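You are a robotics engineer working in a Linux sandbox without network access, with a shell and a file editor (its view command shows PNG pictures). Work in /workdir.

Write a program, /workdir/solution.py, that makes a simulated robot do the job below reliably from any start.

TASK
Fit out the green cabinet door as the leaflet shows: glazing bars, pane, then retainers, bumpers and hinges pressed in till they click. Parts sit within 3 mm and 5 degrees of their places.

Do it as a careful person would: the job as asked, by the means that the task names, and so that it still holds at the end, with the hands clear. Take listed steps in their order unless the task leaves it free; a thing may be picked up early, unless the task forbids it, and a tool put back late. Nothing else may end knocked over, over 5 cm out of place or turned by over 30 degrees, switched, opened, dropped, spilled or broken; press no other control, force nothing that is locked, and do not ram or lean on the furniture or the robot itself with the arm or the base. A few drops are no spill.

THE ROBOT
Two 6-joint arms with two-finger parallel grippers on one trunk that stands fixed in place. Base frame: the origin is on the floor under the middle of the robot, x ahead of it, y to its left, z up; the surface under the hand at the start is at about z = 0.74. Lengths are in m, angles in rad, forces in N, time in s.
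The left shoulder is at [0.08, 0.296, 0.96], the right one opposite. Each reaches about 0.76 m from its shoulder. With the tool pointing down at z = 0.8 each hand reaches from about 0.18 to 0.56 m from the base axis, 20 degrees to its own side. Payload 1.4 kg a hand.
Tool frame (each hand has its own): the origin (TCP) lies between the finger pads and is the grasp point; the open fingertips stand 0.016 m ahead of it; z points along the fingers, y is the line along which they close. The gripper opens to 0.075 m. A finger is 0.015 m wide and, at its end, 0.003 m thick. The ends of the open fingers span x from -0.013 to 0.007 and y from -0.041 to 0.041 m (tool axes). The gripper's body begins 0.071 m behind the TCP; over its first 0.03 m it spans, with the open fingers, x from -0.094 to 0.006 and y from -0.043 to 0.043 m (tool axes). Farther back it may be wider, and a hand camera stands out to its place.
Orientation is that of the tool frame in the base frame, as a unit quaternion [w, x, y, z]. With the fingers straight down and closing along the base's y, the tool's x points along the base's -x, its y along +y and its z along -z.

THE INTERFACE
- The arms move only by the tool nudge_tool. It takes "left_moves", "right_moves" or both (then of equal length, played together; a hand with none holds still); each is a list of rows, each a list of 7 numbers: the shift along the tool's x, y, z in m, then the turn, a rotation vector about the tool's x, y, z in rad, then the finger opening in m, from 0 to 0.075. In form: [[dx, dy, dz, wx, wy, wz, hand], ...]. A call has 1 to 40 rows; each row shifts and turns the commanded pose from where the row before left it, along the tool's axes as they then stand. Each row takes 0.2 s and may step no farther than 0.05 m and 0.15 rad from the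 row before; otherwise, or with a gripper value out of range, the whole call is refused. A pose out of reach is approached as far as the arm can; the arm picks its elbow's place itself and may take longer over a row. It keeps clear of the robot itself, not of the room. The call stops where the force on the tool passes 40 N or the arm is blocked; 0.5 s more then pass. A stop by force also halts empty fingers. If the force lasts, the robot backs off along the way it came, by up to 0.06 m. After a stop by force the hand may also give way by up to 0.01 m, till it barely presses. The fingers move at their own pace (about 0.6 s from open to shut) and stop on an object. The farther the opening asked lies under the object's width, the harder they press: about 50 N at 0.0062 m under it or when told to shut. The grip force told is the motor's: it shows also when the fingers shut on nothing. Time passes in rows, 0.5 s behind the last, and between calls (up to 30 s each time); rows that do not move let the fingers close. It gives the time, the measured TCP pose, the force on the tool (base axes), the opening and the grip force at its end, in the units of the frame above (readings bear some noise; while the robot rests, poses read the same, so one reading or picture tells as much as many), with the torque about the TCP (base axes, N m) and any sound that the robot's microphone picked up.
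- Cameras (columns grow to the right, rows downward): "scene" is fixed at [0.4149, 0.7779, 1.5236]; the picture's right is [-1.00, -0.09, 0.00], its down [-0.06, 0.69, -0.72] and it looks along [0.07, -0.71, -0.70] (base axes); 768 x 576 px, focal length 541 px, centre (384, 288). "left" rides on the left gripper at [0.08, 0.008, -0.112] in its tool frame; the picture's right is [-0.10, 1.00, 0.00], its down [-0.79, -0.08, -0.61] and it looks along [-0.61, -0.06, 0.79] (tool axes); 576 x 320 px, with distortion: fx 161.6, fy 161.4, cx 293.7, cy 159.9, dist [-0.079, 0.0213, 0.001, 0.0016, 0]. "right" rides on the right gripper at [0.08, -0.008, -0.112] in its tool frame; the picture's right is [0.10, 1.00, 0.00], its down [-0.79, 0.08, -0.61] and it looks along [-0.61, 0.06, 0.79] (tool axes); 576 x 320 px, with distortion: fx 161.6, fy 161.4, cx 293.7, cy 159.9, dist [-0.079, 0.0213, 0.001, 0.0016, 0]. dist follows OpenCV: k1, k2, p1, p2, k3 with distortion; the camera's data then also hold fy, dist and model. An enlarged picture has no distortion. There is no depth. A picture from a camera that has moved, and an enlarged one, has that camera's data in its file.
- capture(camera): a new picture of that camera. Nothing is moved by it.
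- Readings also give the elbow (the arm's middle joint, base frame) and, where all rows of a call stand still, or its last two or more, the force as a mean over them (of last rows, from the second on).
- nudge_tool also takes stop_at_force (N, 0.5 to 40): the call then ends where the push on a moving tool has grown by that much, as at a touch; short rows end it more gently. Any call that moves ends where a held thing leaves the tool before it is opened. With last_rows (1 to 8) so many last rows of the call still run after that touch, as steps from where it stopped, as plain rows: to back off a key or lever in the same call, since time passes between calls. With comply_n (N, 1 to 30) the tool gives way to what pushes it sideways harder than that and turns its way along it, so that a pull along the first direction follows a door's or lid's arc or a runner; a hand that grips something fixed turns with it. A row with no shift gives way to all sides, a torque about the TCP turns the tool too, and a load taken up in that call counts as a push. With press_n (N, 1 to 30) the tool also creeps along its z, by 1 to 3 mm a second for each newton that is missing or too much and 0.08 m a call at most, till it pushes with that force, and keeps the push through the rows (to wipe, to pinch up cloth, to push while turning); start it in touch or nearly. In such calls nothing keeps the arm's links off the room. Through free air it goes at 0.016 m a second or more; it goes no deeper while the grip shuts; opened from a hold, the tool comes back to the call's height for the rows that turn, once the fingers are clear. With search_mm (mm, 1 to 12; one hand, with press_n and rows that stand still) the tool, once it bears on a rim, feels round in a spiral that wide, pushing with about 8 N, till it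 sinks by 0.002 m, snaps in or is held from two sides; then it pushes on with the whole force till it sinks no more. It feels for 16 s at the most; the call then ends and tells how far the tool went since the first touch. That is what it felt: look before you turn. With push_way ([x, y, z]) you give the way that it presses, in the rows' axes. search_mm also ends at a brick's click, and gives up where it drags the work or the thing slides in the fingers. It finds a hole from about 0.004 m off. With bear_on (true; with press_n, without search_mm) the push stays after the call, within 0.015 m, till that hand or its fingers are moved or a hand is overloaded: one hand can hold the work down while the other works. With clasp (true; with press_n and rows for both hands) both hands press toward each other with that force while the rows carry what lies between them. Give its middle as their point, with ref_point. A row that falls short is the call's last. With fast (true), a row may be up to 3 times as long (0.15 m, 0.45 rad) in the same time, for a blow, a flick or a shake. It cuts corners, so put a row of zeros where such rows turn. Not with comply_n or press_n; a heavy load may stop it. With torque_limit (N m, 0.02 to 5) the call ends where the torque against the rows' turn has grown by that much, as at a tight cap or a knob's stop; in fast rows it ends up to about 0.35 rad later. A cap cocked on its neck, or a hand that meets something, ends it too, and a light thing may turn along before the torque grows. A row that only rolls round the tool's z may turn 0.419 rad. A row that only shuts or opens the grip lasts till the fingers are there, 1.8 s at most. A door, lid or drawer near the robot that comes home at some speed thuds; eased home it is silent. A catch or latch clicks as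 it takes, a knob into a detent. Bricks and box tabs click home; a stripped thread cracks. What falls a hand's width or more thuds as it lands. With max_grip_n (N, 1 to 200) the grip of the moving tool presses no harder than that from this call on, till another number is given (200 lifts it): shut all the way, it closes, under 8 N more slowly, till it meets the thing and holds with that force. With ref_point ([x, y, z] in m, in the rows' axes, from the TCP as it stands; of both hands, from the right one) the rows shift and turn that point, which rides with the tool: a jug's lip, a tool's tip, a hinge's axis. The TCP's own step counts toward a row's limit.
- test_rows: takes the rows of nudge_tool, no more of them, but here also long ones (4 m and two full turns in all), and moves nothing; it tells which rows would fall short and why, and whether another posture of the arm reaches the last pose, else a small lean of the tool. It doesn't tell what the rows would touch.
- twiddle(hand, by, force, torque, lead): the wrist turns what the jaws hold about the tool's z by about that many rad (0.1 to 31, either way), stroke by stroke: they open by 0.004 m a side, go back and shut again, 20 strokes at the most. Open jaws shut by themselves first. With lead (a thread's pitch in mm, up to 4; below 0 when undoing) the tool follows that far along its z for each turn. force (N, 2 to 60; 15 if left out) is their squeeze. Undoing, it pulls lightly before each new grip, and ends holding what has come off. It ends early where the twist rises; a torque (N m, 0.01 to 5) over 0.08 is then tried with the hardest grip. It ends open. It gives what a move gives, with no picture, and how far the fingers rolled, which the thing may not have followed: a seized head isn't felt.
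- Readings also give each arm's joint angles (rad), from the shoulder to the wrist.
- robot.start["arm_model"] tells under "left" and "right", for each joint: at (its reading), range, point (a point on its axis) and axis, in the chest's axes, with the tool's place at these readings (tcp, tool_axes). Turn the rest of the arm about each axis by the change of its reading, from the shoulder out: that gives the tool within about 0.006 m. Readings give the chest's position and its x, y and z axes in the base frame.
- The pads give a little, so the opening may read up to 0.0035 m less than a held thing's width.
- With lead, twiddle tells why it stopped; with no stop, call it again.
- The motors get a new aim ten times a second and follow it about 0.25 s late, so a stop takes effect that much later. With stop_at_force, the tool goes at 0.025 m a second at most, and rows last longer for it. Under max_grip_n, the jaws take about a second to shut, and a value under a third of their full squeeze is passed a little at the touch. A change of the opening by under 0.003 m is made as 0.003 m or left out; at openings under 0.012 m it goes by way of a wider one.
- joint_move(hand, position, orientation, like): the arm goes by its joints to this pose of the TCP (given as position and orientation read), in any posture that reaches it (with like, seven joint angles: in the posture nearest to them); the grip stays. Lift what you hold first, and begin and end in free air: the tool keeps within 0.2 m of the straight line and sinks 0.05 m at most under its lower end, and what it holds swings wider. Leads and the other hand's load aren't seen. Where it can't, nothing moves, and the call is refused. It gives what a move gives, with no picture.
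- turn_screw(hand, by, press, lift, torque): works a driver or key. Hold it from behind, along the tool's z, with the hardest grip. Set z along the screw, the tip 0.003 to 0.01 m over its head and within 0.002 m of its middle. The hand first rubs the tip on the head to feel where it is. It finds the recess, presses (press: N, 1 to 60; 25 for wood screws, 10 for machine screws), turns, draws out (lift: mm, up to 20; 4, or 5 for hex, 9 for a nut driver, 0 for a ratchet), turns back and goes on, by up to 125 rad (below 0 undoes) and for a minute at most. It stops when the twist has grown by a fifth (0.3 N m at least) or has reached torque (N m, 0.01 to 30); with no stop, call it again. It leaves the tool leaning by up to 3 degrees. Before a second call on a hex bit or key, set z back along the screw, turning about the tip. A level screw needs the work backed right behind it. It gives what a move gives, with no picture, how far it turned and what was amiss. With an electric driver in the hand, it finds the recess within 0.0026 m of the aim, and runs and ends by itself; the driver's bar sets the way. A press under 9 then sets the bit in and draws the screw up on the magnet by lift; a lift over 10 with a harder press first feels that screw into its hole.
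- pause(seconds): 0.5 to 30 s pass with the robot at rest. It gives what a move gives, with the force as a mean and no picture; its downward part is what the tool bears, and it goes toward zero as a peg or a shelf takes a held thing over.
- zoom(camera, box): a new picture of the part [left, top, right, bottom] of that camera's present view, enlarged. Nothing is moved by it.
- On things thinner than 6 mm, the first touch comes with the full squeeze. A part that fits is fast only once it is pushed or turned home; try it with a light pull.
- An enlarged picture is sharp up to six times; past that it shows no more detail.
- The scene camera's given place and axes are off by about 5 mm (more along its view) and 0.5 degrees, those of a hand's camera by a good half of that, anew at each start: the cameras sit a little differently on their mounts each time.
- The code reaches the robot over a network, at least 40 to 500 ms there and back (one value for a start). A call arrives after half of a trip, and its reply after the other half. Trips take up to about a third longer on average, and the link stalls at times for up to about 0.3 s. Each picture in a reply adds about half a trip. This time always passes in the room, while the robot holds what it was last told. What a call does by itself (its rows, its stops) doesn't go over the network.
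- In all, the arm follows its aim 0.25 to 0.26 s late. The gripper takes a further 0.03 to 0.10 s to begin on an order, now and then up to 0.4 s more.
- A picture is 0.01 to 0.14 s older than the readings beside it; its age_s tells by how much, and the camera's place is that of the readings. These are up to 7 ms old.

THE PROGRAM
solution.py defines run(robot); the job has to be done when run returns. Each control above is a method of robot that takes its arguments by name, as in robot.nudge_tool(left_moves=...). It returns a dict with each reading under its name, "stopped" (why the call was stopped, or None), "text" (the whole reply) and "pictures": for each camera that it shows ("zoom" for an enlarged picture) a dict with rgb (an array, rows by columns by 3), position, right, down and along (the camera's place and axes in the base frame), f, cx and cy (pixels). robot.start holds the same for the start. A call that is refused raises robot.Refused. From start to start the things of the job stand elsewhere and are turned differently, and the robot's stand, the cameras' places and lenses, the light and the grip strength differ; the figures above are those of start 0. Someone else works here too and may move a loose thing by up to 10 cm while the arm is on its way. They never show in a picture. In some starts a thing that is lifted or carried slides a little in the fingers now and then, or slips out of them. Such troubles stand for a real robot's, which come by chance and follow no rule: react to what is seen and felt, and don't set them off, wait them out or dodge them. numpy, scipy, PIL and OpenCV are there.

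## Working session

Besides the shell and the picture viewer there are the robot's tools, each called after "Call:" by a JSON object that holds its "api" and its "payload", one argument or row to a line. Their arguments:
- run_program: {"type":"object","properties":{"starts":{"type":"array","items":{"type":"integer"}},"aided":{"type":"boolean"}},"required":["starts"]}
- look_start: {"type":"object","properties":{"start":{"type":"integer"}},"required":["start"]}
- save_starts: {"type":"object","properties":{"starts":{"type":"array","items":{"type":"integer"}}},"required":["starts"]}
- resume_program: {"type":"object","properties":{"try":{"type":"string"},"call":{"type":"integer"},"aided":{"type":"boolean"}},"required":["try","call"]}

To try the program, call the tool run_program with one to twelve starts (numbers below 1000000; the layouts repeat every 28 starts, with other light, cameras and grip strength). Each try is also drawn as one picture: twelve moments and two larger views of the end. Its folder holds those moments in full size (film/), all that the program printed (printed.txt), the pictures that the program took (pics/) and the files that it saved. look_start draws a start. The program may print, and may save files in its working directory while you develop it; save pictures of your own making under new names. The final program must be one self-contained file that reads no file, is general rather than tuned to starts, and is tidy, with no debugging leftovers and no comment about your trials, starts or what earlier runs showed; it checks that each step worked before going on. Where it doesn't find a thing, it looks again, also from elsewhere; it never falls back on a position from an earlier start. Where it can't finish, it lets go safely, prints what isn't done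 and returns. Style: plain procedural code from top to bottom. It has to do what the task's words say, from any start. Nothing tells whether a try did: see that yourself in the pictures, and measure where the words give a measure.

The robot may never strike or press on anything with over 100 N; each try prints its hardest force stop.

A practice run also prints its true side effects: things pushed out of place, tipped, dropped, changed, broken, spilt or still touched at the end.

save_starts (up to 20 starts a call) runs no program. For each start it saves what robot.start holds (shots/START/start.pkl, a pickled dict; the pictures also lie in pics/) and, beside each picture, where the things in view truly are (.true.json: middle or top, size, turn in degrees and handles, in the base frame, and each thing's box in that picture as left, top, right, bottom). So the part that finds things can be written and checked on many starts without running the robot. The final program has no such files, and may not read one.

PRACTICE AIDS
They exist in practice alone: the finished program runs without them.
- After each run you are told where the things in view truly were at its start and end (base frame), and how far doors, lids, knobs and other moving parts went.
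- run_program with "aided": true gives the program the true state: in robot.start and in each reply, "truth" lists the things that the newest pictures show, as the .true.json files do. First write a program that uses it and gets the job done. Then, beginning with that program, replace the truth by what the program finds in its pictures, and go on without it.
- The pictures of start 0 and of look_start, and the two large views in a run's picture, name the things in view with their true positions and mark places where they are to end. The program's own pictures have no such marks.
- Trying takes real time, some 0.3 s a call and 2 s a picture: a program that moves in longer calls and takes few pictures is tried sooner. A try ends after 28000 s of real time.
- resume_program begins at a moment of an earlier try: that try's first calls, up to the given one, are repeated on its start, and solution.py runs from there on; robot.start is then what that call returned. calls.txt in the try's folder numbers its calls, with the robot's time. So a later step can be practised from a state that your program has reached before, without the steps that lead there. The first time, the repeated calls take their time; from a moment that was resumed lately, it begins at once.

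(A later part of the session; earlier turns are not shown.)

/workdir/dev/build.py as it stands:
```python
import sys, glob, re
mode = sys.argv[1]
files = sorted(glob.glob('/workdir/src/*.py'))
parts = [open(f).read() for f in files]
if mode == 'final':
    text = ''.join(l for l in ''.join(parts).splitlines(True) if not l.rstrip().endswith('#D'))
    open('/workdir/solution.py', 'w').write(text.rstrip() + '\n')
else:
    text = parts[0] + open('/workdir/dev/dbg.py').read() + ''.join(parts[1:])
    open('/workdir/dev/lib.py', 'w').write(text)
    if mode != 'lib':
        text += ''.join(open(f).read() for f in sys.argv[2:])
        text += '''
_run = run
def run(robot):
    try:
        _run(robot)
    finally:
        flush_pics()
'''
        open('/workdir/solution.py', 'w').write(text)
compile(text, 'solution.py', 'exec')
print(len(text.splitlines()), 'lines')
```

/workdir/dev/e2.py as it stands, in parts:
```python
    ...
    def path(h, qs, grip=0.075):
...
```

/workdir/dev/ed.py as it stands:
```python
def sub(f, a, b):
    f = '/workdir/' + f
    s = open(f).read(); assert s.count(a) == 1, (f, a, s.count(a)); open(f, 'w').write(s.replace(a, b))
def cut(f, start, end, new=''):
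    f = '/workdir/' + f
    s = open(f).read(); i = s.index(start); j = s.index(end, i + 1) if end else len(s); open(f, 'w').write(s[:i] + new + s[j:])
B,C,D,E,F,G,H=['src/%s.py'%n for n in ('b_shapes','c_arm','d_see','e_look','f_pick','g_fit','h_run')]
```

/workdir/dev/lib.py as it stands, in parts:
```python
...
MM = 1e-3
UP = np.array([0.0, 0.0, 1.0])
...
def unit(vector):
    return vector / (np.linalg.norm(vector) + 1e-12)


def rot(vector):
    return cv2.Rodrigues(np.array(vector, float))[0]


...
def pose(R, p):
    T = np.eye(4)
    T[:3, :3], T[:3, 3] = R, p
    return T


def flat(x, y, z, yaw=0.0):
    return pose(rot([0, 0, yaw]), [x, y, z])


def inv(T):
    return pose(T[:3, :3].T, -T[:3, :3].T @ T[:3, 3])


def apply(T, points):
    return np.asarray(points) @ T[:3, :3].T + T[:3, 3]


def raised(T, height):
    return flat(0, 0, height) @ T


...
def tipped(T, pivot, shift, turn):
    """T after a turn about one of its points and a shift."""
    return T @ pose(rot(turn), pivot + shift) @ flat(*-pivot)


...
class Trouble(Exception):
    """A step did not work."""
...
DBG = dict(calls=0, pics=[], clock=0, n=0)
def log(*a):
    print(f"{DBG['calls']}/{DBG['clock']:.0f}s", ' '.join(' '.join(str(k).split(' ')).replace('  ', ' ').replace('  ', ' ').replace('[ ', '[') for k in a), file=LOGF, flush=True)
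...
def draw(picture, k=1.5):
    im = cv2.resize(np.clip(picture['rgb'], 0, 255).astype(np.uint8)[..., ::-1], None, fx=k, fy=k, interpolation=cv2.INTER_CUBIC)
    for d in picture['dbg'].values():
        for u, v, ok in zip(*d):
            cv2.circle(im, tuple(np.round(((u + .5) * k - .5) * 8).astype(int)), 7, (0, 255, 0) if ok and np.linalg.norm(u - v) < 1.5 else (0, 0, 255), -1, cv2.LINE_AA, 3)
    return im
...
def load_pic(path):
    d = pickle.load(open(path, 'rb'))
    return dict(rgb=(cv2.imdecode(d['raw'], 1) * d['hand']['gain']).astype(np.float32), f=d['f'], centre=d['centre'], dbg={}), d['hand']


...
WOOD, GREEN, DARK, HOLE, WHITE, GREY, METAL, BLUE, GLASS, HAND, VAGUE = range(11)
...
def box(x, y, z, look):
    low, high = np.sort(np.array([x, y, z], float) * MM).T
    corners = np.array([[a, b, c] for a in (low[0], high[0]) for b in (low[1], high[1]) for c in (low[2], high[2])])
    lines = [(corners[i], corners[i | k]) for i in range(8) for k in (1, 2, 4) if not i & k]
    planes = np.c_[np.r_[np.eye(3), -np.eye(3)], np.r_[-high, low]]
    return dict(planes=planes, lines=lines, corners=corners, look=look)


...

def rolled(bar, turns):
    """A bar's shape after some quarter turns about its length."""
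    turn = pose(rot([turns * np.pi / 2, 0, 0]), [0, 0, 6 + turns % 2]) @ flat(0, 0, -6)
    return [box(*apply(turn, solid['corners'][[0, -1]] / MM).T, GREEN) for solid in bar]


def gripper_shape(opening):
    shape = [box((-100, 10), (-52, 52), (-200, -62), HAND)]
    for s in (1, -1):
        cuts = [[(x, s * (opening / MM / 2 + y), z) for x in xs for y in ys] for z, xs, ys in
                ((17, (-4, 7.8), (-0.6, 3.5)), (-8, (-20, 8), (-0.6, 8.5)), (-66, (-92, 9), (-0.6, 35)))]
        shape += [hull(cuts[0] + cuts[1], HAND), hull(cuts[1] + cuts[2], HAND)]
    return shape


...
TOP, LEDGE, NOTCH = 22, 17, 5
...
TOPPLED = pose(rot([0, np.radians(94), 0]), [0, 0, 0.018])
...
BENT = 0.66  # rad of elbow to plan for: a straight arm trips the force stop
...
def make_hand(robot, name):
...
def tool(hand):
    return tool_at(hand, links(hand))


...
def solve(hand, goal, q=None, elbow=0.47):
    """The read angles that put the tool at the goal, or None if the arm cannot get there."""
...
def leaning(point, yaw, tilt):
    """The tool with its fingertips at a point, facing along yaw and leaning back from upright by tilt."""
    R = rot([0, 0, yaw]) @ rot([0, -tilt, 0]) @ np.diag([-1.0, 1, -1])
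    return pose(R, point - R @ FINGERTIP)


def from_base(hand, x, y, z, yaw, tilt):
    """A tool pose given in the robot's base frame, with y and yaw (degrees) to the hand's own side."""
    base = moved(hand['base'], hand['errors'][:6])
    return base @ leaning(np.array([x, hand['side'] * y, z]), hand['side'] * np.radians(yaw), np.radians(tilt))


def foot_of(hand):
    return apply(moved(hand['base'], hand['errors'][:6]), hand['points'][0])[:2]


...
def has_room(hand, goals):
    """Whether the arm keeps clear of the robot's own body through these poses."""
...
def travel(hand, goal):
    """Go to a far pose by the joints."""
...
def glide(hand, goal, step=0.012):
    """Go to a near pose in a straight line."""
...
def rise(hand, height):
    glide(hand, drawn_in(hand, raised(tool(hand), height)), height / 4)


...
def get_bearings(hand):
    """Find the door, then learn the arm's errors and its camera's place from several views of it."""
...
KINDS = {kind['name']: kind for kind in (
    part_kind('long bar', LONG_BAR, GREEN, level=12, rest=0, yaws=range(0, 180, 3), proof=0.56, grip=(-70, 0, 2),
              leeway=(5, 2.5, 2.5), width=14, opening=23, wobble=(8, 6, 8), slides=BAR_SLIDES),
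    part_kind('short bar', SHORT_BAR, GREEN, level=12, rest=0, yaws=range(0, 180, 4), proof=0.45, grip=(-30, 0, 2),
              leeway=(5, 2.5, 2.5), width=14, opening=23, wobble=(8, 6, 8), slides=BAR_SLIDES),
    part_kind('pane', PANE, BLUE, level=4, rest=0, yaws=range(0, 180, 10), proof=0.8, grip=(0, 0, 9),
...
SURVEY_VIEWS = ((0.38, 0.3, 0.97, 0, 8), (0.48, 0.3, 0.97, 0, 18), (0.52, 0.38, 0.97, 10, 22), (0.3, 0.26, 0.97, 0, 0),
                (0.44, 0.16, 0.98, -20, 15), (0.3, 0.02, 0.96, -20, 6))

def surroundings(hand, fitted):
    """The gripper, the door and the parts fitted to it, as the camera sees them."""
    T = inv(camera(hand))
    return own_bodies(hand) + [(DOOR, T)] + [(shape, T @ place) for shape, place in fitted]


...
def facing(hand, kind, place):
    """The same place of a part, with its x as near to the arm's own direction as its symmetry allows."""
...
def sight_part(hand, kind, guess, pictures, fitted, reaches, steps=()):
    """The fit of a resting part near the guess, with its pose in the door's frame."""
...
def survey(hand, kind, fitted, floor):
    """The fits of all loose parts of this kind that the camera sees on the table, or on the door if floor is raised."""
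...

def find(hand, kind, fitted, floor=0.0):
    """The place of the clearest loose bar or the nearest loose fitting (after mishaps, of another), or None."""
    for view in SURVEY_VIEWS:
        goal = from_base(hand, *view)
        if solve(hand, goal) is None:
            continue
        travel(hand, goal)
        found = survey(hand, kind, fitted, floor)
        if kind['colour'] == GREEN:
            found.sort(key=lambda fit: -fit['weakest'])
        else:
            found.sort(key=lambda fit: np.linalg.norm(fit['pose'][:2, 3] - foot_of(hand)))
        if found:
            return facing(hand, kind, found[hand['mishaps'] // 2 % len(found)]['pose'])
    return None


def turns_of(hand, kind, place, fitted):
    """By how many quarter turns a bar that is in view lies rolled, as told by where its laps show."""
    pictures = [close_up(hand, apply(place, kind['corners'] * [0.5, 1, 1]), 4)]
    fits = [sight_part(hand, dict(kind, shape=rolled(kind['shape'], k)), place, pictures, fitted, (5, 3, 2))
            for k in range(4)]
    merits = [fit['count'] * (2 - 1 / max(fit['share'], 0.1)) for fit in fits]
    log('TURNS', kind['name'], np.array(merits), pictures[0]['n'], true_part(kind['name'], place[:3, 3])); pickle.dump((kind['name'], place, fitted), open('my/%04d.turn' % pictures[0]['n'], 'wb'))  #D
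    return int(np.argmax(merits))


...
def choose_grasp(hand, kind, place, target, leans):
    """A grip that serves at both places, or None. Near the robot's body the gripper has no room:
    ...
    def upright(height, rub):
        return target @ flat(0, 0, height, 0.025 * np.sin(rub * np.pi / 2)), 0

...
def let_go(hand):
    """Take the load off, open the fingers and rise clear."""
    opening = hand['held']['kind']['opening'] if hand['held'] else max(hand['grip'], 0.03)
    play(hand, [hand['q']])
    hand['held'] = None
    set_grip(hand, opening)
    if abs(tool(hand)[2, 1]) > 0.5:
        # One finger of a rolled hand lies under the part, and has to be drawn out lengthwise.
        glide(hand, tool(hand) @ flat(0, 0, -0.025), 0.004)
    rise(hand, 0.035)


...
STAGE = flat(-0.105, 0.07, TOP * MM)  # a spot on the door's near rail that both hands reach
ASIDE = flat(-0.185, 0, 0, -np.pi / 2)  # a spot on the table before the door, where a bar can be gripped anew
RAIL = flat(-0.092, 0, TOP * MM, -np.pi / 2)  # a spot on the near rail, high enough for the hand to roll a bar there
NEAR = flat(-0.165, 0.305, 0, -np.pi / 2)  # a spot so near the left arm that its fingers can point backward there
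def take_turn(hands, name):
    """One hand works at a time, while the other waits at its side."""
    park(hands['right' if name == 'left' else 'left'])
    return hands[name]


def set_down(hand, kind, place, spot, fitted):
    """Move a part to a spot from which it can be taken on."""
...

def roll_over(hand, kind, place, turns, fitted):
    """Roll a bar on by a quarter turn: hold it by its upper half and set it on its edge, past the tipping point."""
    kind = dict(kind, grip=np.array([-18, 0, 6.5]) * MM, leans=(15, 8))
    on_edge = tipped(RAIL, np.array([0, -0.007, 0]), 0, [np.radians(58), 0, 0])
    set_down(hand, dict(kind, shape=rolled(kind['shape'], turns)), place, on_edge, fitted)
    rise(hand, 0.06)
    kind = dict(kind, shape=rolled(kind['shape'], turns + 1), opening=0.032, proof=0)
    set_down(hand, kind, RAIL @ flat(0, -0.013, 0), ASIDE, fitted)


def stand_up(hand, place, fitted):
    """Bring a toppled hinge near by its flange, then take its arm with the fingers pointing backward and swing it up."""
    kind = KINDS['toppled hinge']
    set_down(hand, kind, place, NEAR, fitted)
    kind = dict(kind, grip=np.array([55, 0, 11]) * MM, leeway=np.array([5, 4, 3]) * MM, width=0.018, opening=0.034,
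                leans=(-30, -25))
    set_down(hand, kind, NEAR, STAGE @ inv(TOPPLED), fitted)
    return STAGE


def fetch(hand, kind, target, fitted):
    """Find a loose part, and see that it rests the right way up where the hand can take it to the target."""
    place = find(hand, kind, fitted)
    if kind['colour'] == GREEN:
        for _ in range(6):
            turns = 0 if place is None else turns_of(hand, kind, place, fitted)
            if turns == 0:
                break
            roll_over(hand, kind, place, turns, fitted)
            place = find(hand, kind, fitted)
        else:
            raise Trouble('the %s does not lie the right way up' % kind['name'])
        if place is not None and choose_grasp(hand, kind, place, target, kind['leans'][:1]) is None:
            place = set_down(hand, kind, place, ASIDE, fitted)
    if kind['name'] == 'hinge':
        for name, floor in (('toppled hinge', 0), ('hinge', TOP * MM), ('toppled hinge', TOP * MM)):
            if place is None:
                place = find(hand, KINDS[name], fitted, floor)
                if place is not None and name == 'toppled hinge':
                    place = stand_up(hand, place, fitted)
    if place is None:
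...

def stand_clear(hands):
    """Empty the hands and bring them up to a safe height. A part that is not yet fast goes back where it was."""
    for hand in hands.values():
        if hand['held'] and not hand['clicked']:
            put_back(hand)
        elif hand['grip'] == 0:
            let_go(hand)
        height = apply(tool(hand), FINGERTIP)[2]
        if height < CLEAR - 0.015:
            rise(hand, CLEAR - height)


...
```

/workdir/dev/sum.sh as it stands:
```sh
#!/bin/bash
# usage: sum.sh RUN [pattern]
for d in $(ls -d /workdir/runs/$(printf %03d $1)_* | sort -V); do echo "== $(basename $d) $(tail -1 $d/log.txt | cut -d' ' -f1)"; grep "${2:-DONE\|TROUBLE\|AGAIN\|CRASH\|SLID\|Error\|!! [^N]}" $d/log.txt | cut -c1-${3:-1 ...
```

View /tmp/m.png

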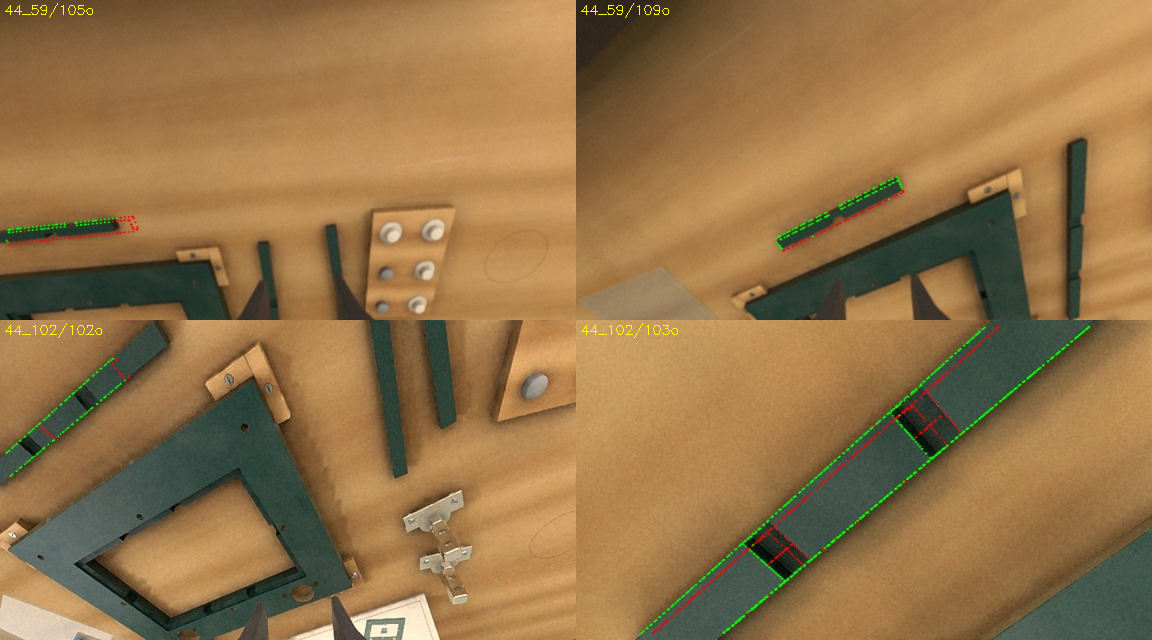

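```bash
cd /workdir/dev && cat > /tmp/ed3.py <<'EOF'
from ed import *
sub(G, '''        # One finger of a rolled hand lies under the part, and has to be drawn out lengthwise.
        glide(hand, tool(hand) @ flat(0, 0, -0.025), 0.004)
''', '''        # One finger of a rolled hand lies under the part: draw it out without lifting it.
        glide(hand, flat(*-0.025 * unit(tool(hand)[:3, 2] * [1, 1, 0]) - 0.002 * UP) @ tool(hand), 0.004)
''')
cut(H, 'def roll_over', 'def stand_clear', '''def roll_over(hand, kind, place, turns, fitted):
    """Roll a bar on by a quarter turn: hold it by its upper half and set it on its edge, past the tipping point."""
    kind = dict(kind, grip=np.array([-18, 0, 6.5]) * MM, leans=(15, 8))
    on_edge = tipped(RAIL, np.array([0, -0.007, 0]), 0, [np.radians(60), 0, 0])
    set_down(hand, rolled(kind, turns), place, on_edge, fitted)
    rise(hand, 0.06)
    set_down(hand, dict(rolled(kind, turns + 1), opening=0.032, proof=0), RAIL @ flat(0, -0.013, 0), ASIDE, fitted)
    rise(hand, 0.06)
    travel(hand, from_base(hand, *SURVEY_VIEWS[-1]))
    return ASIDE


def fetch_bar(hand, kind, target, fitted):
    """Find a loose bar, and see that it lies the right way up where the hand can take it to the target."""
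    _, place = find_any(hand, [(rolled(kind, turns), 0) for turns in (0, 1, 3, 2)], fitted)
    for _ in range(7):
        turns = turns_of(hand, kind, place, fitted)
        if turns:
            place = roll_over(hand, kind, place, turns, fitted)
        elif choose_grasp(hand, kind, place, target, kind['leans'][:1]) is None:
            return set_down(hand, kind, place, ASIDE, fitted)
        else:
            return place
    raise Trouble('the %s does not lie the right way up' % kind['name'])


def fetch_hinge(hand, fitted):
    """Find a loose hinge. One that has toppled is brought near by its flange, then taken by its arm with the fingers
    pointing backward, and swung upright."""
    kind, place = find_any(hand, [(KINDS[name], floor) for floor in (0, TOP * MM)
                                  for name in ('hinge', 'toppled hinge')], fitted)
    if kind['name'] == 'hinge':
        return place
    set_down(hand, kind, place, NEAR, fitted)
    rise(hand, 0.06)
    kind = dict(kind, grip=np.array([55, 0, 11]) * MM, leeway=np.array([5, 4, 3]) * MM, width=0.018, opening=0.034,
                leans=(-30, -25))
    set_down(hand, kind, NEAR, STAGE @ inv(TOPPLED), fitted)
    rise(hand, 0.06)
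    return STAGE


def fetch(hand, kind, target, fitted):
    """The place of a loose part that rests ready to be picked up."""
    if kind['colour'] == GREEN:
        return fetch_bar(hand, kind, target, fitted)
    if kind['name'] == 'hinge':
        return fetch_hinge(hand, fitted)
    return find_any(hand, [(kind, 0)], fitted)[1]


''')
cut(B, 'def rolled', 'def gripper_shape')
sub(F, '''def surroundings(''', '''def rolled(kind, turns):
    """A kind of bar after some quarter turns about its length."""
    turn = pose(rot([turns * np.pi / 2, 0, 0]), [0, 0, 6 + turns % 2]) @ flat(0, 0, -6)
    return dict(kind, shape=[box(*apply(turn, solid['corners'][[0, -1]] / MM).T, GREEN) for solid in kind['shape']])


def surroundings(''')
sub(F, '''    fits = [sight_part(hand, dict(kind, shape=rolled(kind['shape'], k)), place, pictures, fitted, (5, 3, 2))
            for k in range(4)]
''', '''    fits = [sight_part(hand, rolled(kind, turns), place, pictures, fitted, (12, 8, 5, 3, 2)) for turns in range(4)]
''')
cut(F, 'def find(', 'def turns_of', '''def find_any(hand, sorts, fitted):
    """Look from view after view for each sort (a kind and a floor) in turn. Gives the kind and the place of
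    the clearest loose bar or the nearest loose fitting; after mishaps, of another."""
    views = [from_base(hand, *view) for view in SURVEY_VIEWS]
    for kind, floor in sorts:
        for view in views:
            if solve(hand, view) is None:
                continue
            travel(hand, view)
            found = survey(hand, kind, fitted, floor)
            if kind['colour'] == GREEN:
                found.sort(key=lambda fit: -fit['weakest'])
            else:
                found.sort(key=lambda fit: np.linalg.norm(fit['pose'][:2, 3] - foot_of(hand)))
            if found:
                return kind, facing(hand, kind, found[hand['mishaps'] // 2 % len(found)]['pose'])
    raise Trouble('no %s was found' % sorts[0][0]['name'])


''')
EOF
PYTHONPATH=. python3 /tmp/ed3.py; cd ..; sed -i 's/find_any/find/g' src/*.py
cat > dev/e23.py <<'EOF'
def run(robot):
    hands = DBG['hands'] = {name: make_hand(robot, name) for name in ('left', 'right')}
    fitted = []
    hand = take_turn(hands, 'left')
    get_bearings(hand)
    part = 'short bar' if int(abs(robot.start['left_position'][0]) * 1e4) % 2 else 'long bar'
    kind = KINDS[part]
    try:
        home = place = find(hand, [(kind, 0)], fitted)[1]
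        for k in range(4):
            turns = turns_of(hand, kind, place, fitted)
            place = roll_over(hand, kind, place, turns, fitted)
            turns = turns_of(hand, kind, place, fitted)
            if k == 3: break
            set_down(hand, rolled(kind, turns), place, home, fitted)
            stand_clear(hands)
            travel(hand, from_base(hand, *SURVEY_VIEWS[0]))
            for t in (0, 1, 3, 2):
                found = [f for f in survey(hand, rolled(kind, t), fitted, 0) if np.linalg.norm((f['pose'] - home)[:2, 3]) < 0.01]
                log('FOUND', t, [(round(f['share'], 2), round(f['weakest'], 2)) for f in found])
            place = home
    except Exception as t:
        log('CRASH', __import__('traceback').format_exc()[-400:])
EOF
python3 dev/build.py dev dev/e23.py
```

```text
1639 lines
```

Call:
{"api": "run_program", "payload": {
  "starts": [102,59,60,61],
  "aided": true
}}

```text
start 102: the program ran to its end; ended at 62 s after 34 calls; force stops 0; side effects: none; picture: runs/045_start102/film.png
truly, at the start (base frame, m): long glazing bar middle [0.48, 0.181, 0.746], turned 4.0 degrees; short glazing bar middle [0.465, 0.231, 0.746], turned -94.0 degrees; short glazing bar middle [0.439, 0.272, 0.746], turned -87.0 degrees; clear pane middle [0.596, -0.376, 0.757], turned 21.0 degrees; glass retainer middle [0.426, 0.412, 0.758], turned -104.0 degrees; glass retainer middle [0.476, 0.4, 0.758], turned -104.0 degrees; glass retainer middle [0.527, 0.388, 0.758], turned -104.0 degrees; glass retainer middle [0.414, 0.366, 0.758], turned -104.0 degrees; stem bumper middle [0.465, 0.354, 0.757], turned -104.0 degrees; stem bumper middle [0.515, 0.341, 0.757], turned -104.0 degrees; cup hinge middle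 [0.61, 0.252, 0.78], turned -86.0 degrees; cup hinge middle [0.689, 0.256, 0.78], turned -100.0 degrees; green door frame middle [0.535, -0.05, 0.751], turned -90.0 degrees; fittings block middle [0.471, 0.377, 0.748], turned -104.0 degrees
truly, at the end (base frame, m): long glazing bar middle [0.423, 0.187, 0.746], turned 4.0 degrees; short glazing bar middle [0.465, 0.231, 0.746], turned -94.0 degrees; short glazing bar middle [0.439, 0.272, 0.746], turned -87.0 degrees; clear pane middle [0.596, -0.376, 0.757], turned 21.0 degrees; glass retainer middle [0.426, 0.412, 0.758], turned -104.0 degrees; glass retainer middle [0.476, 0.4, 0.758], turned -104.0 degrees; glass retainer middle [0.527, 0.388, 0.758], turned -104.0 degrees; glass retainer middle [0.414, 0.366, 0.758], turned -104.0 degrees; stem bumper middle [0.465, 0.354, 0.757], turned -104.0 degrees; stem bumper middle [0.515, 0.341, 0.757], turned -104.0 degrees; cup hinge middle [0.61, 0.252, 0.78], turned -86.0 degrees; cup hinge middle [0.689, 0.256, 0.78], turned -100.0 degrees; fittings block middle [0.471, 0.377, 0.748], turned -104.0 degrees; green door frame middle [0.535, -0.05, 0.751], turned -90.0 degrees; leaflet middle [0.846, 0.014, 0.873], turned -90.0 degrees

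start 59: the program ran to its end; ended at 132 s after 95 calls; force stops 0; side effects: short bar0 is still touched; picture: runs/045_start59/film.png
truly, at the start (base frame, m): long glazing bar middle [0.521, 0.196, 0.746], turned -2.0 degrees; short glazing bar middle [0.516, 0.153, 0.746], turned -90.0 degrees; short glazing bar middle [0.457, 0.291, 0.746], turned -85.0 degrees; clear pane middle [0.436, -0.38, 0.757], turned -5.0 degrees; glass retainer middle [0.39, 0.4, 0.758], turned -92.0 degrees; glass retainer middle [0.442, 0.398, 0.758], turned -92.0 degrees; glass retainer middle [0.494, 0.396, 0.758], turned -92.0 degrees; glass retainer middle [0.388, 0.352, 0.758], turned -92.0 degrees; stem bumper middle [0.44, 0.35, 0.757], turned -92.0 degrees; stem bumper middle [0.492, 0.348, 0.757], turned -92.0 degrees; cup hinge middle [0.711, 0.227, 0.78], turned -79.0 degrees; cup hinge middle [0.61, 0.361, 0.78], turned -91.0 degrees; fittings block middle [0.441, 0.374, 0.748], turned -92.0 degrees; green door frame middle [0.535, -0.05, 0.751], turned -90.0 degrees
truly, at the end (base frame, m): long glazing bar middle [0.521, 0.196, 0.746], turned -2.0 degrees; short glazing bar middle [0.448, -0.052, 0.768], turned 180.0 degrees; short glazing bar middle [0.457, 0.291, 0.746], turned -85.0 degrees; clear pane middle [0.436, -0.38, 0.757], turned -5.0 degrees; glass retainer middle [0.39, 0.4, 0.758], turned -92.0 degrees; glass retainer middle [0.442, 0.398, 0.758], turned -92.0 degrees; glass retainer middle [0.494, 0.396, 0.758], turned -92.0 degrees; glass retainer middle [0.388, 0.352, 0.758], turned -92.0 degrees; stem bumper middle [0.44, 0.35, 0.757], turned -92.0 degrees; stem bumper middle [0.492, 0.348, 0.757], turned -92.0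 degrees; cup hinge middle [0.711, 0.227, 0.78], turned -79.0 degrees; cup hinge middle [0.61, 0.361, 0.78], turned -91.0 degrees; green door frame middle [0.535, -0.05, 0.751], turned -90.0 degrees; fittings block middle [0.441, 0.374, 0.748], turned -92.0 degrees; leaflet middle [0.875, -0.08, 0.873], turned -84.0 degrees

start 60: the program ran to its end; ended at 417 s after 282 calls; force stops 0; side effects: none; picture: runs/045_start60/film.png
truly, at the start (base frame, m): long glazing bar middle [0.538, 0.188, 0.746], turned 1.0 degrees; short glazing bar middle [0.502, 0.253, 0.746], turned -86.0 degrees; short glazing bar middle [0.483, 0.318, 0.746], turned -92.0 degrees; clear pane middle [0.459, -0.384, 0.757], turned 7.0 degrees; glass retainer middle [0.38, 0.435, 0.758], turned -99.0 degrees; glass retainer middle [0.432, 0.427, 0.758], turned -99.0 degrees; glass retainer middle [0.483, 0.419, 0.758], turned -99.0 degrees; glass retainer middle [0.373, 0.388, 0.758], turned -99.0 degrees; stem bumper middle [0.424, 0.38, 0.757], turned -99.0 degrees; stem bumper middle [0.475, 0.371, 0.757], turned -99.0 degrees; cup hinge middle [0.626, 0.266, 0.78], turned -77.0 degrees; cup hinge middle [0.672, 0.382, 0.78], turned -102.0 degrees; fittings block middle [0.428, 0.403, 0.748], turned -99.0 degrees; green door frame middle [0.535, -0.05, 0.751], turned -90.0 degrees
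truly, at the end (base frame, m): long glazing bar middle [0.445, -0.044, 0.768], turned -90.0 degrees; short glazing bar middle [0.502, 0.253, 0.746], turned -86.0 degrees; short glazing bar middle [0.483, 0.318, 0.746], turned -92.0 degrees; clear pane middle [0.459, -0.384, 0.757], turned 7.0 degrees; glass retainer middle [0.38, 0.435, 0.758], turned -99.0 degrees; glass retainer middle [0.432, 0.427, 0.758], turned -99.0 degrees; glass retainer middle [0.483, 0.419, 0.758], turned -99.0 degrees; glass retainer middle [0.373, 0.388, 0.758], turned -99.0 degrees; stem bumper middle [0.424, 0.38, 0.757], turned -99.0 degrees; stem bumper middle [0.475, 0.371, 0.757], turned -99.0 degrees; cup hinge middle [0.626, 0.266, 0.78], turned -77.0 degrees; cup hinge middle [0.672, 0.382, 0.78], turned -102.0 degrees; green door frame middle [0.535, -0.05, 0.751], turned -90.0 degrees; leaflet middle [0.802, -0.13, 0.873], turned -91.0 degrees

start 61: the program ran to its end; ended at 135 s after 93 calls; force stops 0; side effects: short bar1 is still touched; picture: runs/045_start61/film.png
truly, at the start (base frame, m): long glazing bar middle [0.462, 0.194, 0.746], turned -3.0 degrees; short glazing bar middle [0.443, 0.243, 0.746], turned -97.0 degrees; short glazing bar middle [0.49, 0.284, 0.746], turned -91.0 degrees; clear pane middle [0.577, -0.406, 0.757], turned -28.0 degrees; glass retainer middle [0.423, 0.384, 0.758], turned -65.0 degrees; glass retainer middle [0.47, 0.406, 0.758], turned -65.0 degrees; glass retainer middle [0.517, 0.428, 0.758], turned -65.0 degrees; glass retainer middle [0.443, 0.341, 0.758], turned -65.0 degrees; stem bumper middle [0.49, 0.363, 0.757], turned -65.0 degrees; stem bumper middle [0.537, 0.385, 0.757], turned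 -65.0 degrees; cup hinge middle [0.614, 0.26, 0.78], turned -97.0 degrees; cup hinge middle [0.608, 0.401, 0.78], turned -83.0 degrees; green door frame middle [0.535, -0.05, 0.751], turned -90.0 degrees; fittings block middle [0.48, 0.384, 0.748], turned -65.0 degrees
truly, at the end (base frame, m): long glazing bar middle [0.462, 0.194, 0.746], turned -3.0 degrees; short glazing bar middle [0.443, 0.243, 0.746], turned -97.0 degrees; short glazing bar middle [0.445, -0.048, 0.768], turned -180.0 degrees; clear pane middle [0.577, -0.406, 0.757], turned -28.0 degrees; glass retainer middle [0.423, 0.384, 0.758], turned -65.0 degrees; glass retainer middle [0.47, 0.406, 0.758], turned -65.0 degrees; glass retainer middle [0.517, 0.428, 0.758], turned -65.0 degrees; glass retainer middle [0.443, 0.341, 0.758], turned -65.0 degrees; stem bumper middle [0.49, 0.363, 0.757], turned -65.0 degrees; stem bumper middle [0.537, 0.385, 0.757], turned -65.0 degrees; cup hinge middle [0.614, 0.26, 0.78], turned -97.0 degrees; cup hinge middle [0.608, 0.401, 0.78], turned -83.0 degrees; green door frame middle [0.535, -0.05, 0.751], turned -90.0 degrees; fittings block middle [0.48, 0.384, 0.748], turned -65.0 degrees; leaflet middle [0.875, -0.126, 0.873], turned -95.0 degrees
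```

```bash
cd /workdir && for s in 102 59 60 61; do echo == $s; grep "TURNS\|STAGED\|FOUND\| set \|Trouble:\|!!\|width\|  at \|grasp miss" runs/045_start$s/log.txt | cut -c1-150; done
```

```text
== 102
28/50s TURNS long bar [286. 8. 167. -44.] 28 -55 231 6 y4 t0
<run_path>.Trouble: the long bar is no longer where it was
== 59
28/40s TURNS short bar [255. 79. 204. 47.] 28 -19 203 6 y-90 t0
39/56s  grasp miss [1.5 -0.5 0.3]
40/58s  width 0.013 54.3 [-8.1 0.5 26.3]
47/70s  at [0.6 7.4 2.9 5.2 8.2 5.6] truth -100 -1 38 y-180 t61 est [-99.5 -0.6 38.9] 60
51/78s  set [2.4 2. 0.2 7.6 -5.2 2.1] [0.0, -2.8, -4.1]
57/84s STAGED [-95.5 -0. 28.1] -87 -1 28 y-180 t0
71/104s  grasp miss [-0. 0.5 7.9]
79/113s  grasp miss [0.3 0.9 7. ]
87/123s  grasp miss [0.6 1.2 7. ]
95/132s  grasp miss [0.4 0.7 6.9]
<run_path>.Trouble: the fingers would not settle round the short bar
== 60
30/46s TURNS long bar [382. 146. 245. 137.] 30 3 238 6 y1 t0
42/63s  grasp miss [3.2 -0.4 0.9]
43/64s  width 0.0127 54.0 [-6.3 0.4 26.6]
50/78s  at [1.8 9. 3. -0.8 -0.4 -19.6] truth -100 -1 41 y-91 t61 est [-98.8 -1.8 40.4] 60
55/87s  set [-0.2 -0.2 -0.4 3.8 -3.3 0.3] [1.3, -3.3, 0.1]
61/94s STAGED [-95.5 -0. 28.1] -91 1 28 y-90 t0
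77/117s  grasp miss [-0.4 0.4 -0.6]
78/118s  width 0.013 54.5 [-10.4 -0.6 25.8]
86/128s  at [-1.9 1. 10.5 1.1 14.6 -2.4] truth -184 1 19 y-90 t1 est [-184.  1.8 16.5] 1
91/138s  set [1.1 0.7 -1.3 -0.9 -0.8 6.2] [5.9, -6.5, -1.8]
96/142s STAGED [-185. 0. 0.] -185 -2 6 y-90 t0
100/150s TURNS long bar [603. -159. 426. 291.] 100 -185 -2 6 y-90 t0
111/166s  grasp miss [0.2 -0.6 -0.6]
112/167s  width 0.013 54.8 [-54.4 0.5 50.5]
120/179s  at [-3.2 0. 10.9 -11.6 6. 5.1] truth 0 242 15 y2 t0 est [-1. 242.7 15.1] 1
123/185s  set [0.7 -0.2 1.4 -1.3 -3.1 -0.7] [-3.5, 1.1, 4.3]
128/190s STAGED [2.1 242.7 -1.8] 4 241 6 y1 t0
132/196s FOUND 0 [(np.float64(1.0), np.float64(0.87))]
133/196s FOUND 1 [(np.float64(0.92), np.float64(0.74))]
134/196s FOUND 3 []
135/196s FOUND 2 []
136/196s TURNS long bar [270. -40. 173. 10.] 136 4 241 6 y1 t0
143/210s  grasp miss [-0.7 0.2 0.6]
144/211s  width 0.013 53.9 [-10.2 -0.1 27.2]
151/224s  at [-0.6 7.5 5. -7.6 1.3 -22. ] truth -103 1 40 y-91 t60 est [-101.2 0.5 40.1] 60
156/234s  set [1.7 1.5 -0.3 12.7 -5.5 8.1] [-0.1, -1.3, -2.7]
162/240s STAGED [-95.5 -0. 28.1] -90 0 28 y-90 t0
177/262s  grasp miss [-1.3 -0.9 -1.8]
178/264s  width 0.013 54.0 [-11.5 0.8 24.9]
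186/274s  at [-6.4 1. 8.9 1.4 159.5 -6.6] truth -184 0 18 y-90 t1 est [-184.  5.4 14.8] 9
191/284s  set [2.3 -0.7 0.1 5.8 -1.3 -6. ] [3.3, -5.4, 0.1]
196/288s STAGED [-185. 0. 0.] -185 -5 6 y-90 t0
200/295s TURNS long bar [604. 214. 425. 262.] 200 -185 -5 6 y-90 t0
212/313s  grasp miss [0. 0.5 -0.2]
213/314s  width 0.013 54.3 [-54.2 -0.3 51.3]
221/326s  at [-2.3 -0.5 9.8 -10.4 4.5 -1.9] truth 0 242 14 y1 t0 est [-0.1 242.2 14. ] 1
224/333s  set [1. -0.1 1.4 -1.2 -0.5 -0.5] [-5.4, 3.3, 3.6]
229/338s STAGED [2.1 242.7 -1.8] 4 243 6 y1 t0
233/344s FOUND 0 [(np.float64(0.98), np.float64(0.83))]
234/344s FOUND 1 [(np.float64(0.92), np.float64(0.72))]
235/344s FOUND 3 []
236/344s FOUND 2 []
237/344s TURNS long bar [298. -18. 184. -31.] 237 4 243 6 y1 t0
247/362s  grasp miss [2. -0.1 1.8]
248/364s  width 0.0127 54.2 [-7.2 0.1 27.8]
255/377s  at [-0. 8. 5.2 -5.1 -1. -21.7] truth -102 0 40 y-91 t61 est [-101.2 0. 40.6] 60
260/387s  set [2.1 1.4 -0.7 6.2 -3.8 8.5] [-1.0, 3.2, 0.3]
266/393s STAGED [-95.5 -0. 28.1] -91 -1 28 y-89 t0
279/412s  grasp miss [1.2 1.4 0.5]
280/414s  width 0.013 54.0 [-8.5 -1.4 26.6]
282/417s  !! stopped in row 5 (left hand): the held thing left the tool; the commanded pose is now the measured one []
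<run_path>.Trouble: a part slipped out of the left hand
== 61
28/42s TURNS short bar [208. -2. 204. -53.] 28 -45 334 6 y-91 t0
38/57s  grasp miss [2.1 0.1 -0.1]
39/58s  width 0.0129 57.1 [-7.6 -0.1 25.9]
46/71s  at [-0.4 6.6 6.2 -2. 0.2 4.1] truth -103 0 39 y-180 t61 est [-102.8 0.4 39.9] 60
51/81s  set [0.3 0.8 1.3 8. -3.6 7. ] [-1.8, 2.2, -4.2]
57/88s STAGED [-95.5 -0. 28.1] -90 2 28 y-180 t0
72/109s  grasp miss [0.4 1. 6.8]
77/115s  grasp miss [-1.7 -1.9 6.7]
85/125s  grasp miss [1.6 3. 7.1]
93/135s  grasp miss [0. -0.5 7.1]
<run_path>.Trouble: the fingers would not settle round the short bar
```

```bash
cd /workdir && python3 dev/build.py lib >/dev/null; cat > /tmp/feas2.py <<'EOF'
import sys,glob
sys.path.insert(0,'/workdir/dev')
from lib import *
hands=[pickle.load(open(f,'rb'))[1][0] for f in sorted(glob.glob('/workdir/runs/037_*/ck_done1.pkl'))]
def ok(T): return sum(solve(h,T,h['at'],BENT) is not None for h in hands[::2])
for x,y,a in ((-.105,.155,0),(-.105,.05,0),(-.105,.05,-30),(-.105,.125,-90),(-.105,.14,-90)):
    print(x,y,a,[[min(ok(flat(x,y,z,np.radians(a))@pose(rot([np.radians(r),0,0]),[0,0,0])@leaning(np.array([-.055,0,.002]),0,np.radians(tl))) for z in (0.022,.122)) for tl in (8,15,29,40)] for r in (0,65,-65)])
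EOF
python3 /tmp/feas2.py
cat > dev/e24.py <<'EOF'
def run(robot):
    hands = DBG['hands'] = {name: make_hand(robot, name) for name in ('left', 'right')}
    hand = take_turn(hands, 'left')
    get_bearings(hand)
    for x, y, a in ((-.105,.155,0),(-.105,.05,0),(-.105,.05,-30),(-.105,.14,-90)):
        for r in (65, -65):
            out = []
            for tilt in (8, 15, 29, 40):
                spot = tipped(flat(x, y, 0.022, np.radians(a)), np.array([0, -0.007 * np.sign(r), 0]), 0, [np.radians(r), 0, 0])
                g = spot @ leaning(np.array([-55, 0, 2]) * MM, 0, np.radians(tilt))
                out.append((solve(hand, g, hand['at'], BENT) is not None, has_room(hand, [raised(g, 0.1), raised(g, -0.008), raised(g, -0.008) @ flat(0, 0, -0.025)])))
            log('SCAN', x, y, a, r, out)
EOF
python3 dev/build.py dev dev/e24.py
```

```text
-0.105 0.155 0 [[6, 6, 6, 6], [0, 0, 0, 6], [6, 6, 6, 0]]
-0.105 0.05 0 [[6, 6, 6, 6], [0, 0, 0, 0], [6, 6, 6, 0]]
-0.105 0.05 -30 [[6, 6, 6, 6], [0, 0, 6, 6], [6, 6, 6, 6]]
-0.105 0.125 -90 [[6, 6, 6, 6], [6, 3, 0, 0], [0, 0, 0, 0]]
-0.105 0.14 -90 [[6, 6, 6, 6], [6, 2, 0, 0], [0, 0, 0, 0]]
1628 lines
```

Call:
{"api": "run_program", "payload": {
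  "starts": [59],
  "aided": true
}}

```text
start 59: the program ran to its end; ended at 39 s after 39 calls; force stops 0; side effects: none; picture: runs/046_start59/film.png
truly, at the start (base frame, m): long glazing bar middle [0.521, 0.196, 0.746], turned -2.0 degrees; short glazing bar middle [0.516, 0.153, 0.746], turned -90.0 degrees; short glazing bar middle [0.457, 0.291, 0.746], turned -85.0 degrees; clear pane middle [0.436, -0.38, 0.757], turned -5.0 degrees; glass retainer middle [0.39, 0.4, 0.758], turned -92.0 degrees; glass retainer middle [0.442, 0.398, 0.758], turned -92.0 degrees; glass retainer middle [0.494, 0.396, 0.758], turned -92.0 degrees; glass retainer middle [0.388, 0.352, 0.758], turned -92.0 degrees; stem bumper middle [0.44, 0.35, 0.757], turned -92.0 degrees; stem bumper middle [0.492, 0.348, 0.757], turned -92.0 degrees; cup hinge middle [0.711, 0.227, 0.78], turned -79.0 degrees; cup hinge middle [0.61, 0.361, 0.78], turned -91.0 degrees; fittings block middle [0.441, 0.374, 0.748], turned -92.0 degrees; green door frame middle [0.535, -0.05, 0.751], turned -90.0 degrees
truly, at the end (base frame, m): long glazing bar middle [0.521, 0.196, 0.746], turned -2.0 degrees; short glazing bar middle [0.516, 0.153, 0.746], turned -90.0 degrees; short glazing bar middle [0.457, 0.291, 0.746], turned -85.0 degrees; clear pane middle [0.436, -0.38, 0.757], turned -5.0 degrees; glass retainer middle [0.39, 0.4, 0.758], turned -92.0 degrees; glass retainer middle [0.442, 0.398, 0.758], turned -92.0 degrees; glass retainer middle [0.494, 0.396, 0.758], turned -92.0 degrees; glass retainer middle [0.388, 0.352, 0.758], turned -92.0 degrees; stem bumper middle [0.44, 0.35, 0.757], turned -92.0 degrees; stem bumper middle [0.492, 0.348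, 0.757], turned -92.0 degrees; cup hinge middle [0.711, 0.227, 0.78], turned -79.0 degrees; cup hinge middle [0.61, 0.361, 0.78], turned -91.0 degrees; green door frame middle [0.535, -0.05, 0.751], turned -90.0 degrees; fittings block middle [0.441, 0.374, 0.748], turned -92.0 degrees
```

```bash
cd /workdir && dev/sum.sh 46 "SCAN" 260 | sed 's/True/T/g; s/False/F/g'
```

```text
== 046_start59 39/35s
26/35s SCAN -0.105 0.155 0 65 [(F, F), (F, F), (F, F), (T, T)]
29/35s SCAN -0.105 0.155 0 -65 [(T, T), (T, T), (T, T), (F, F)]
29/35s SCAN -0.105 0.05 0 65 [(F, F), (F, F), (F, F), (F, F)]
32/35s SCAN -0.105 0.05 0 -65 [(T, T), (T, T), (T, T), (F, F)]
34/35s SCAN -0.105 0.05 -30 65 [(F, F), (T, F), (T, T), (T, T)]
38/35s SCAN -0.105 0.05 -30 -65 [(T, T), (T, T), (T, T), (T, T)]
39/35s SCAN -0.105 0.14 -90 65 [(T, F), (F, F), (F, F), (F, F)]
39/35s SCAN -0.105 0.14 -90 -65 [(F, F), (F, F), (F, F), (F, F)]
```

```bash
cd /workdir && cat > /tmp/t2.py <<'EOF'
import sys; sys.path.insert(0,'/workdir/dev')
from lib import *
ims=[]
for f in sys.argv[1:]:
    r,n=f.split('/'); a,b=r.split('_'); base='/workdir/runs/%03d_start%s/my/%04d'%(int(a),b,int(n))
    name,place,fitted=pickle.load(open(base+'.turn','rb'))
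    row=[]
    for k in (0,2):
        pic,hand=load_pic(base+'.pkl')
        fit=sight_part(hand,rolled(KINDS[name],k),place,[pic],fitted,(12,8,5,3,2))
        im=draw(pic,1.0); cv2.putText(im,'%s k%d %.2f %d'%(f,k,fit['share'],fit['count']),(5,15),0,.5,(0,255,255)); row.append(im)
    ims.append(np.hstack(row))
cv2.imwrite('/tmp/m.png',np.vstack(ims))
EOF
python3 /tmp/t2.py 45_61/28 45_59/28 45_60/30
```

```text
(no output)
```

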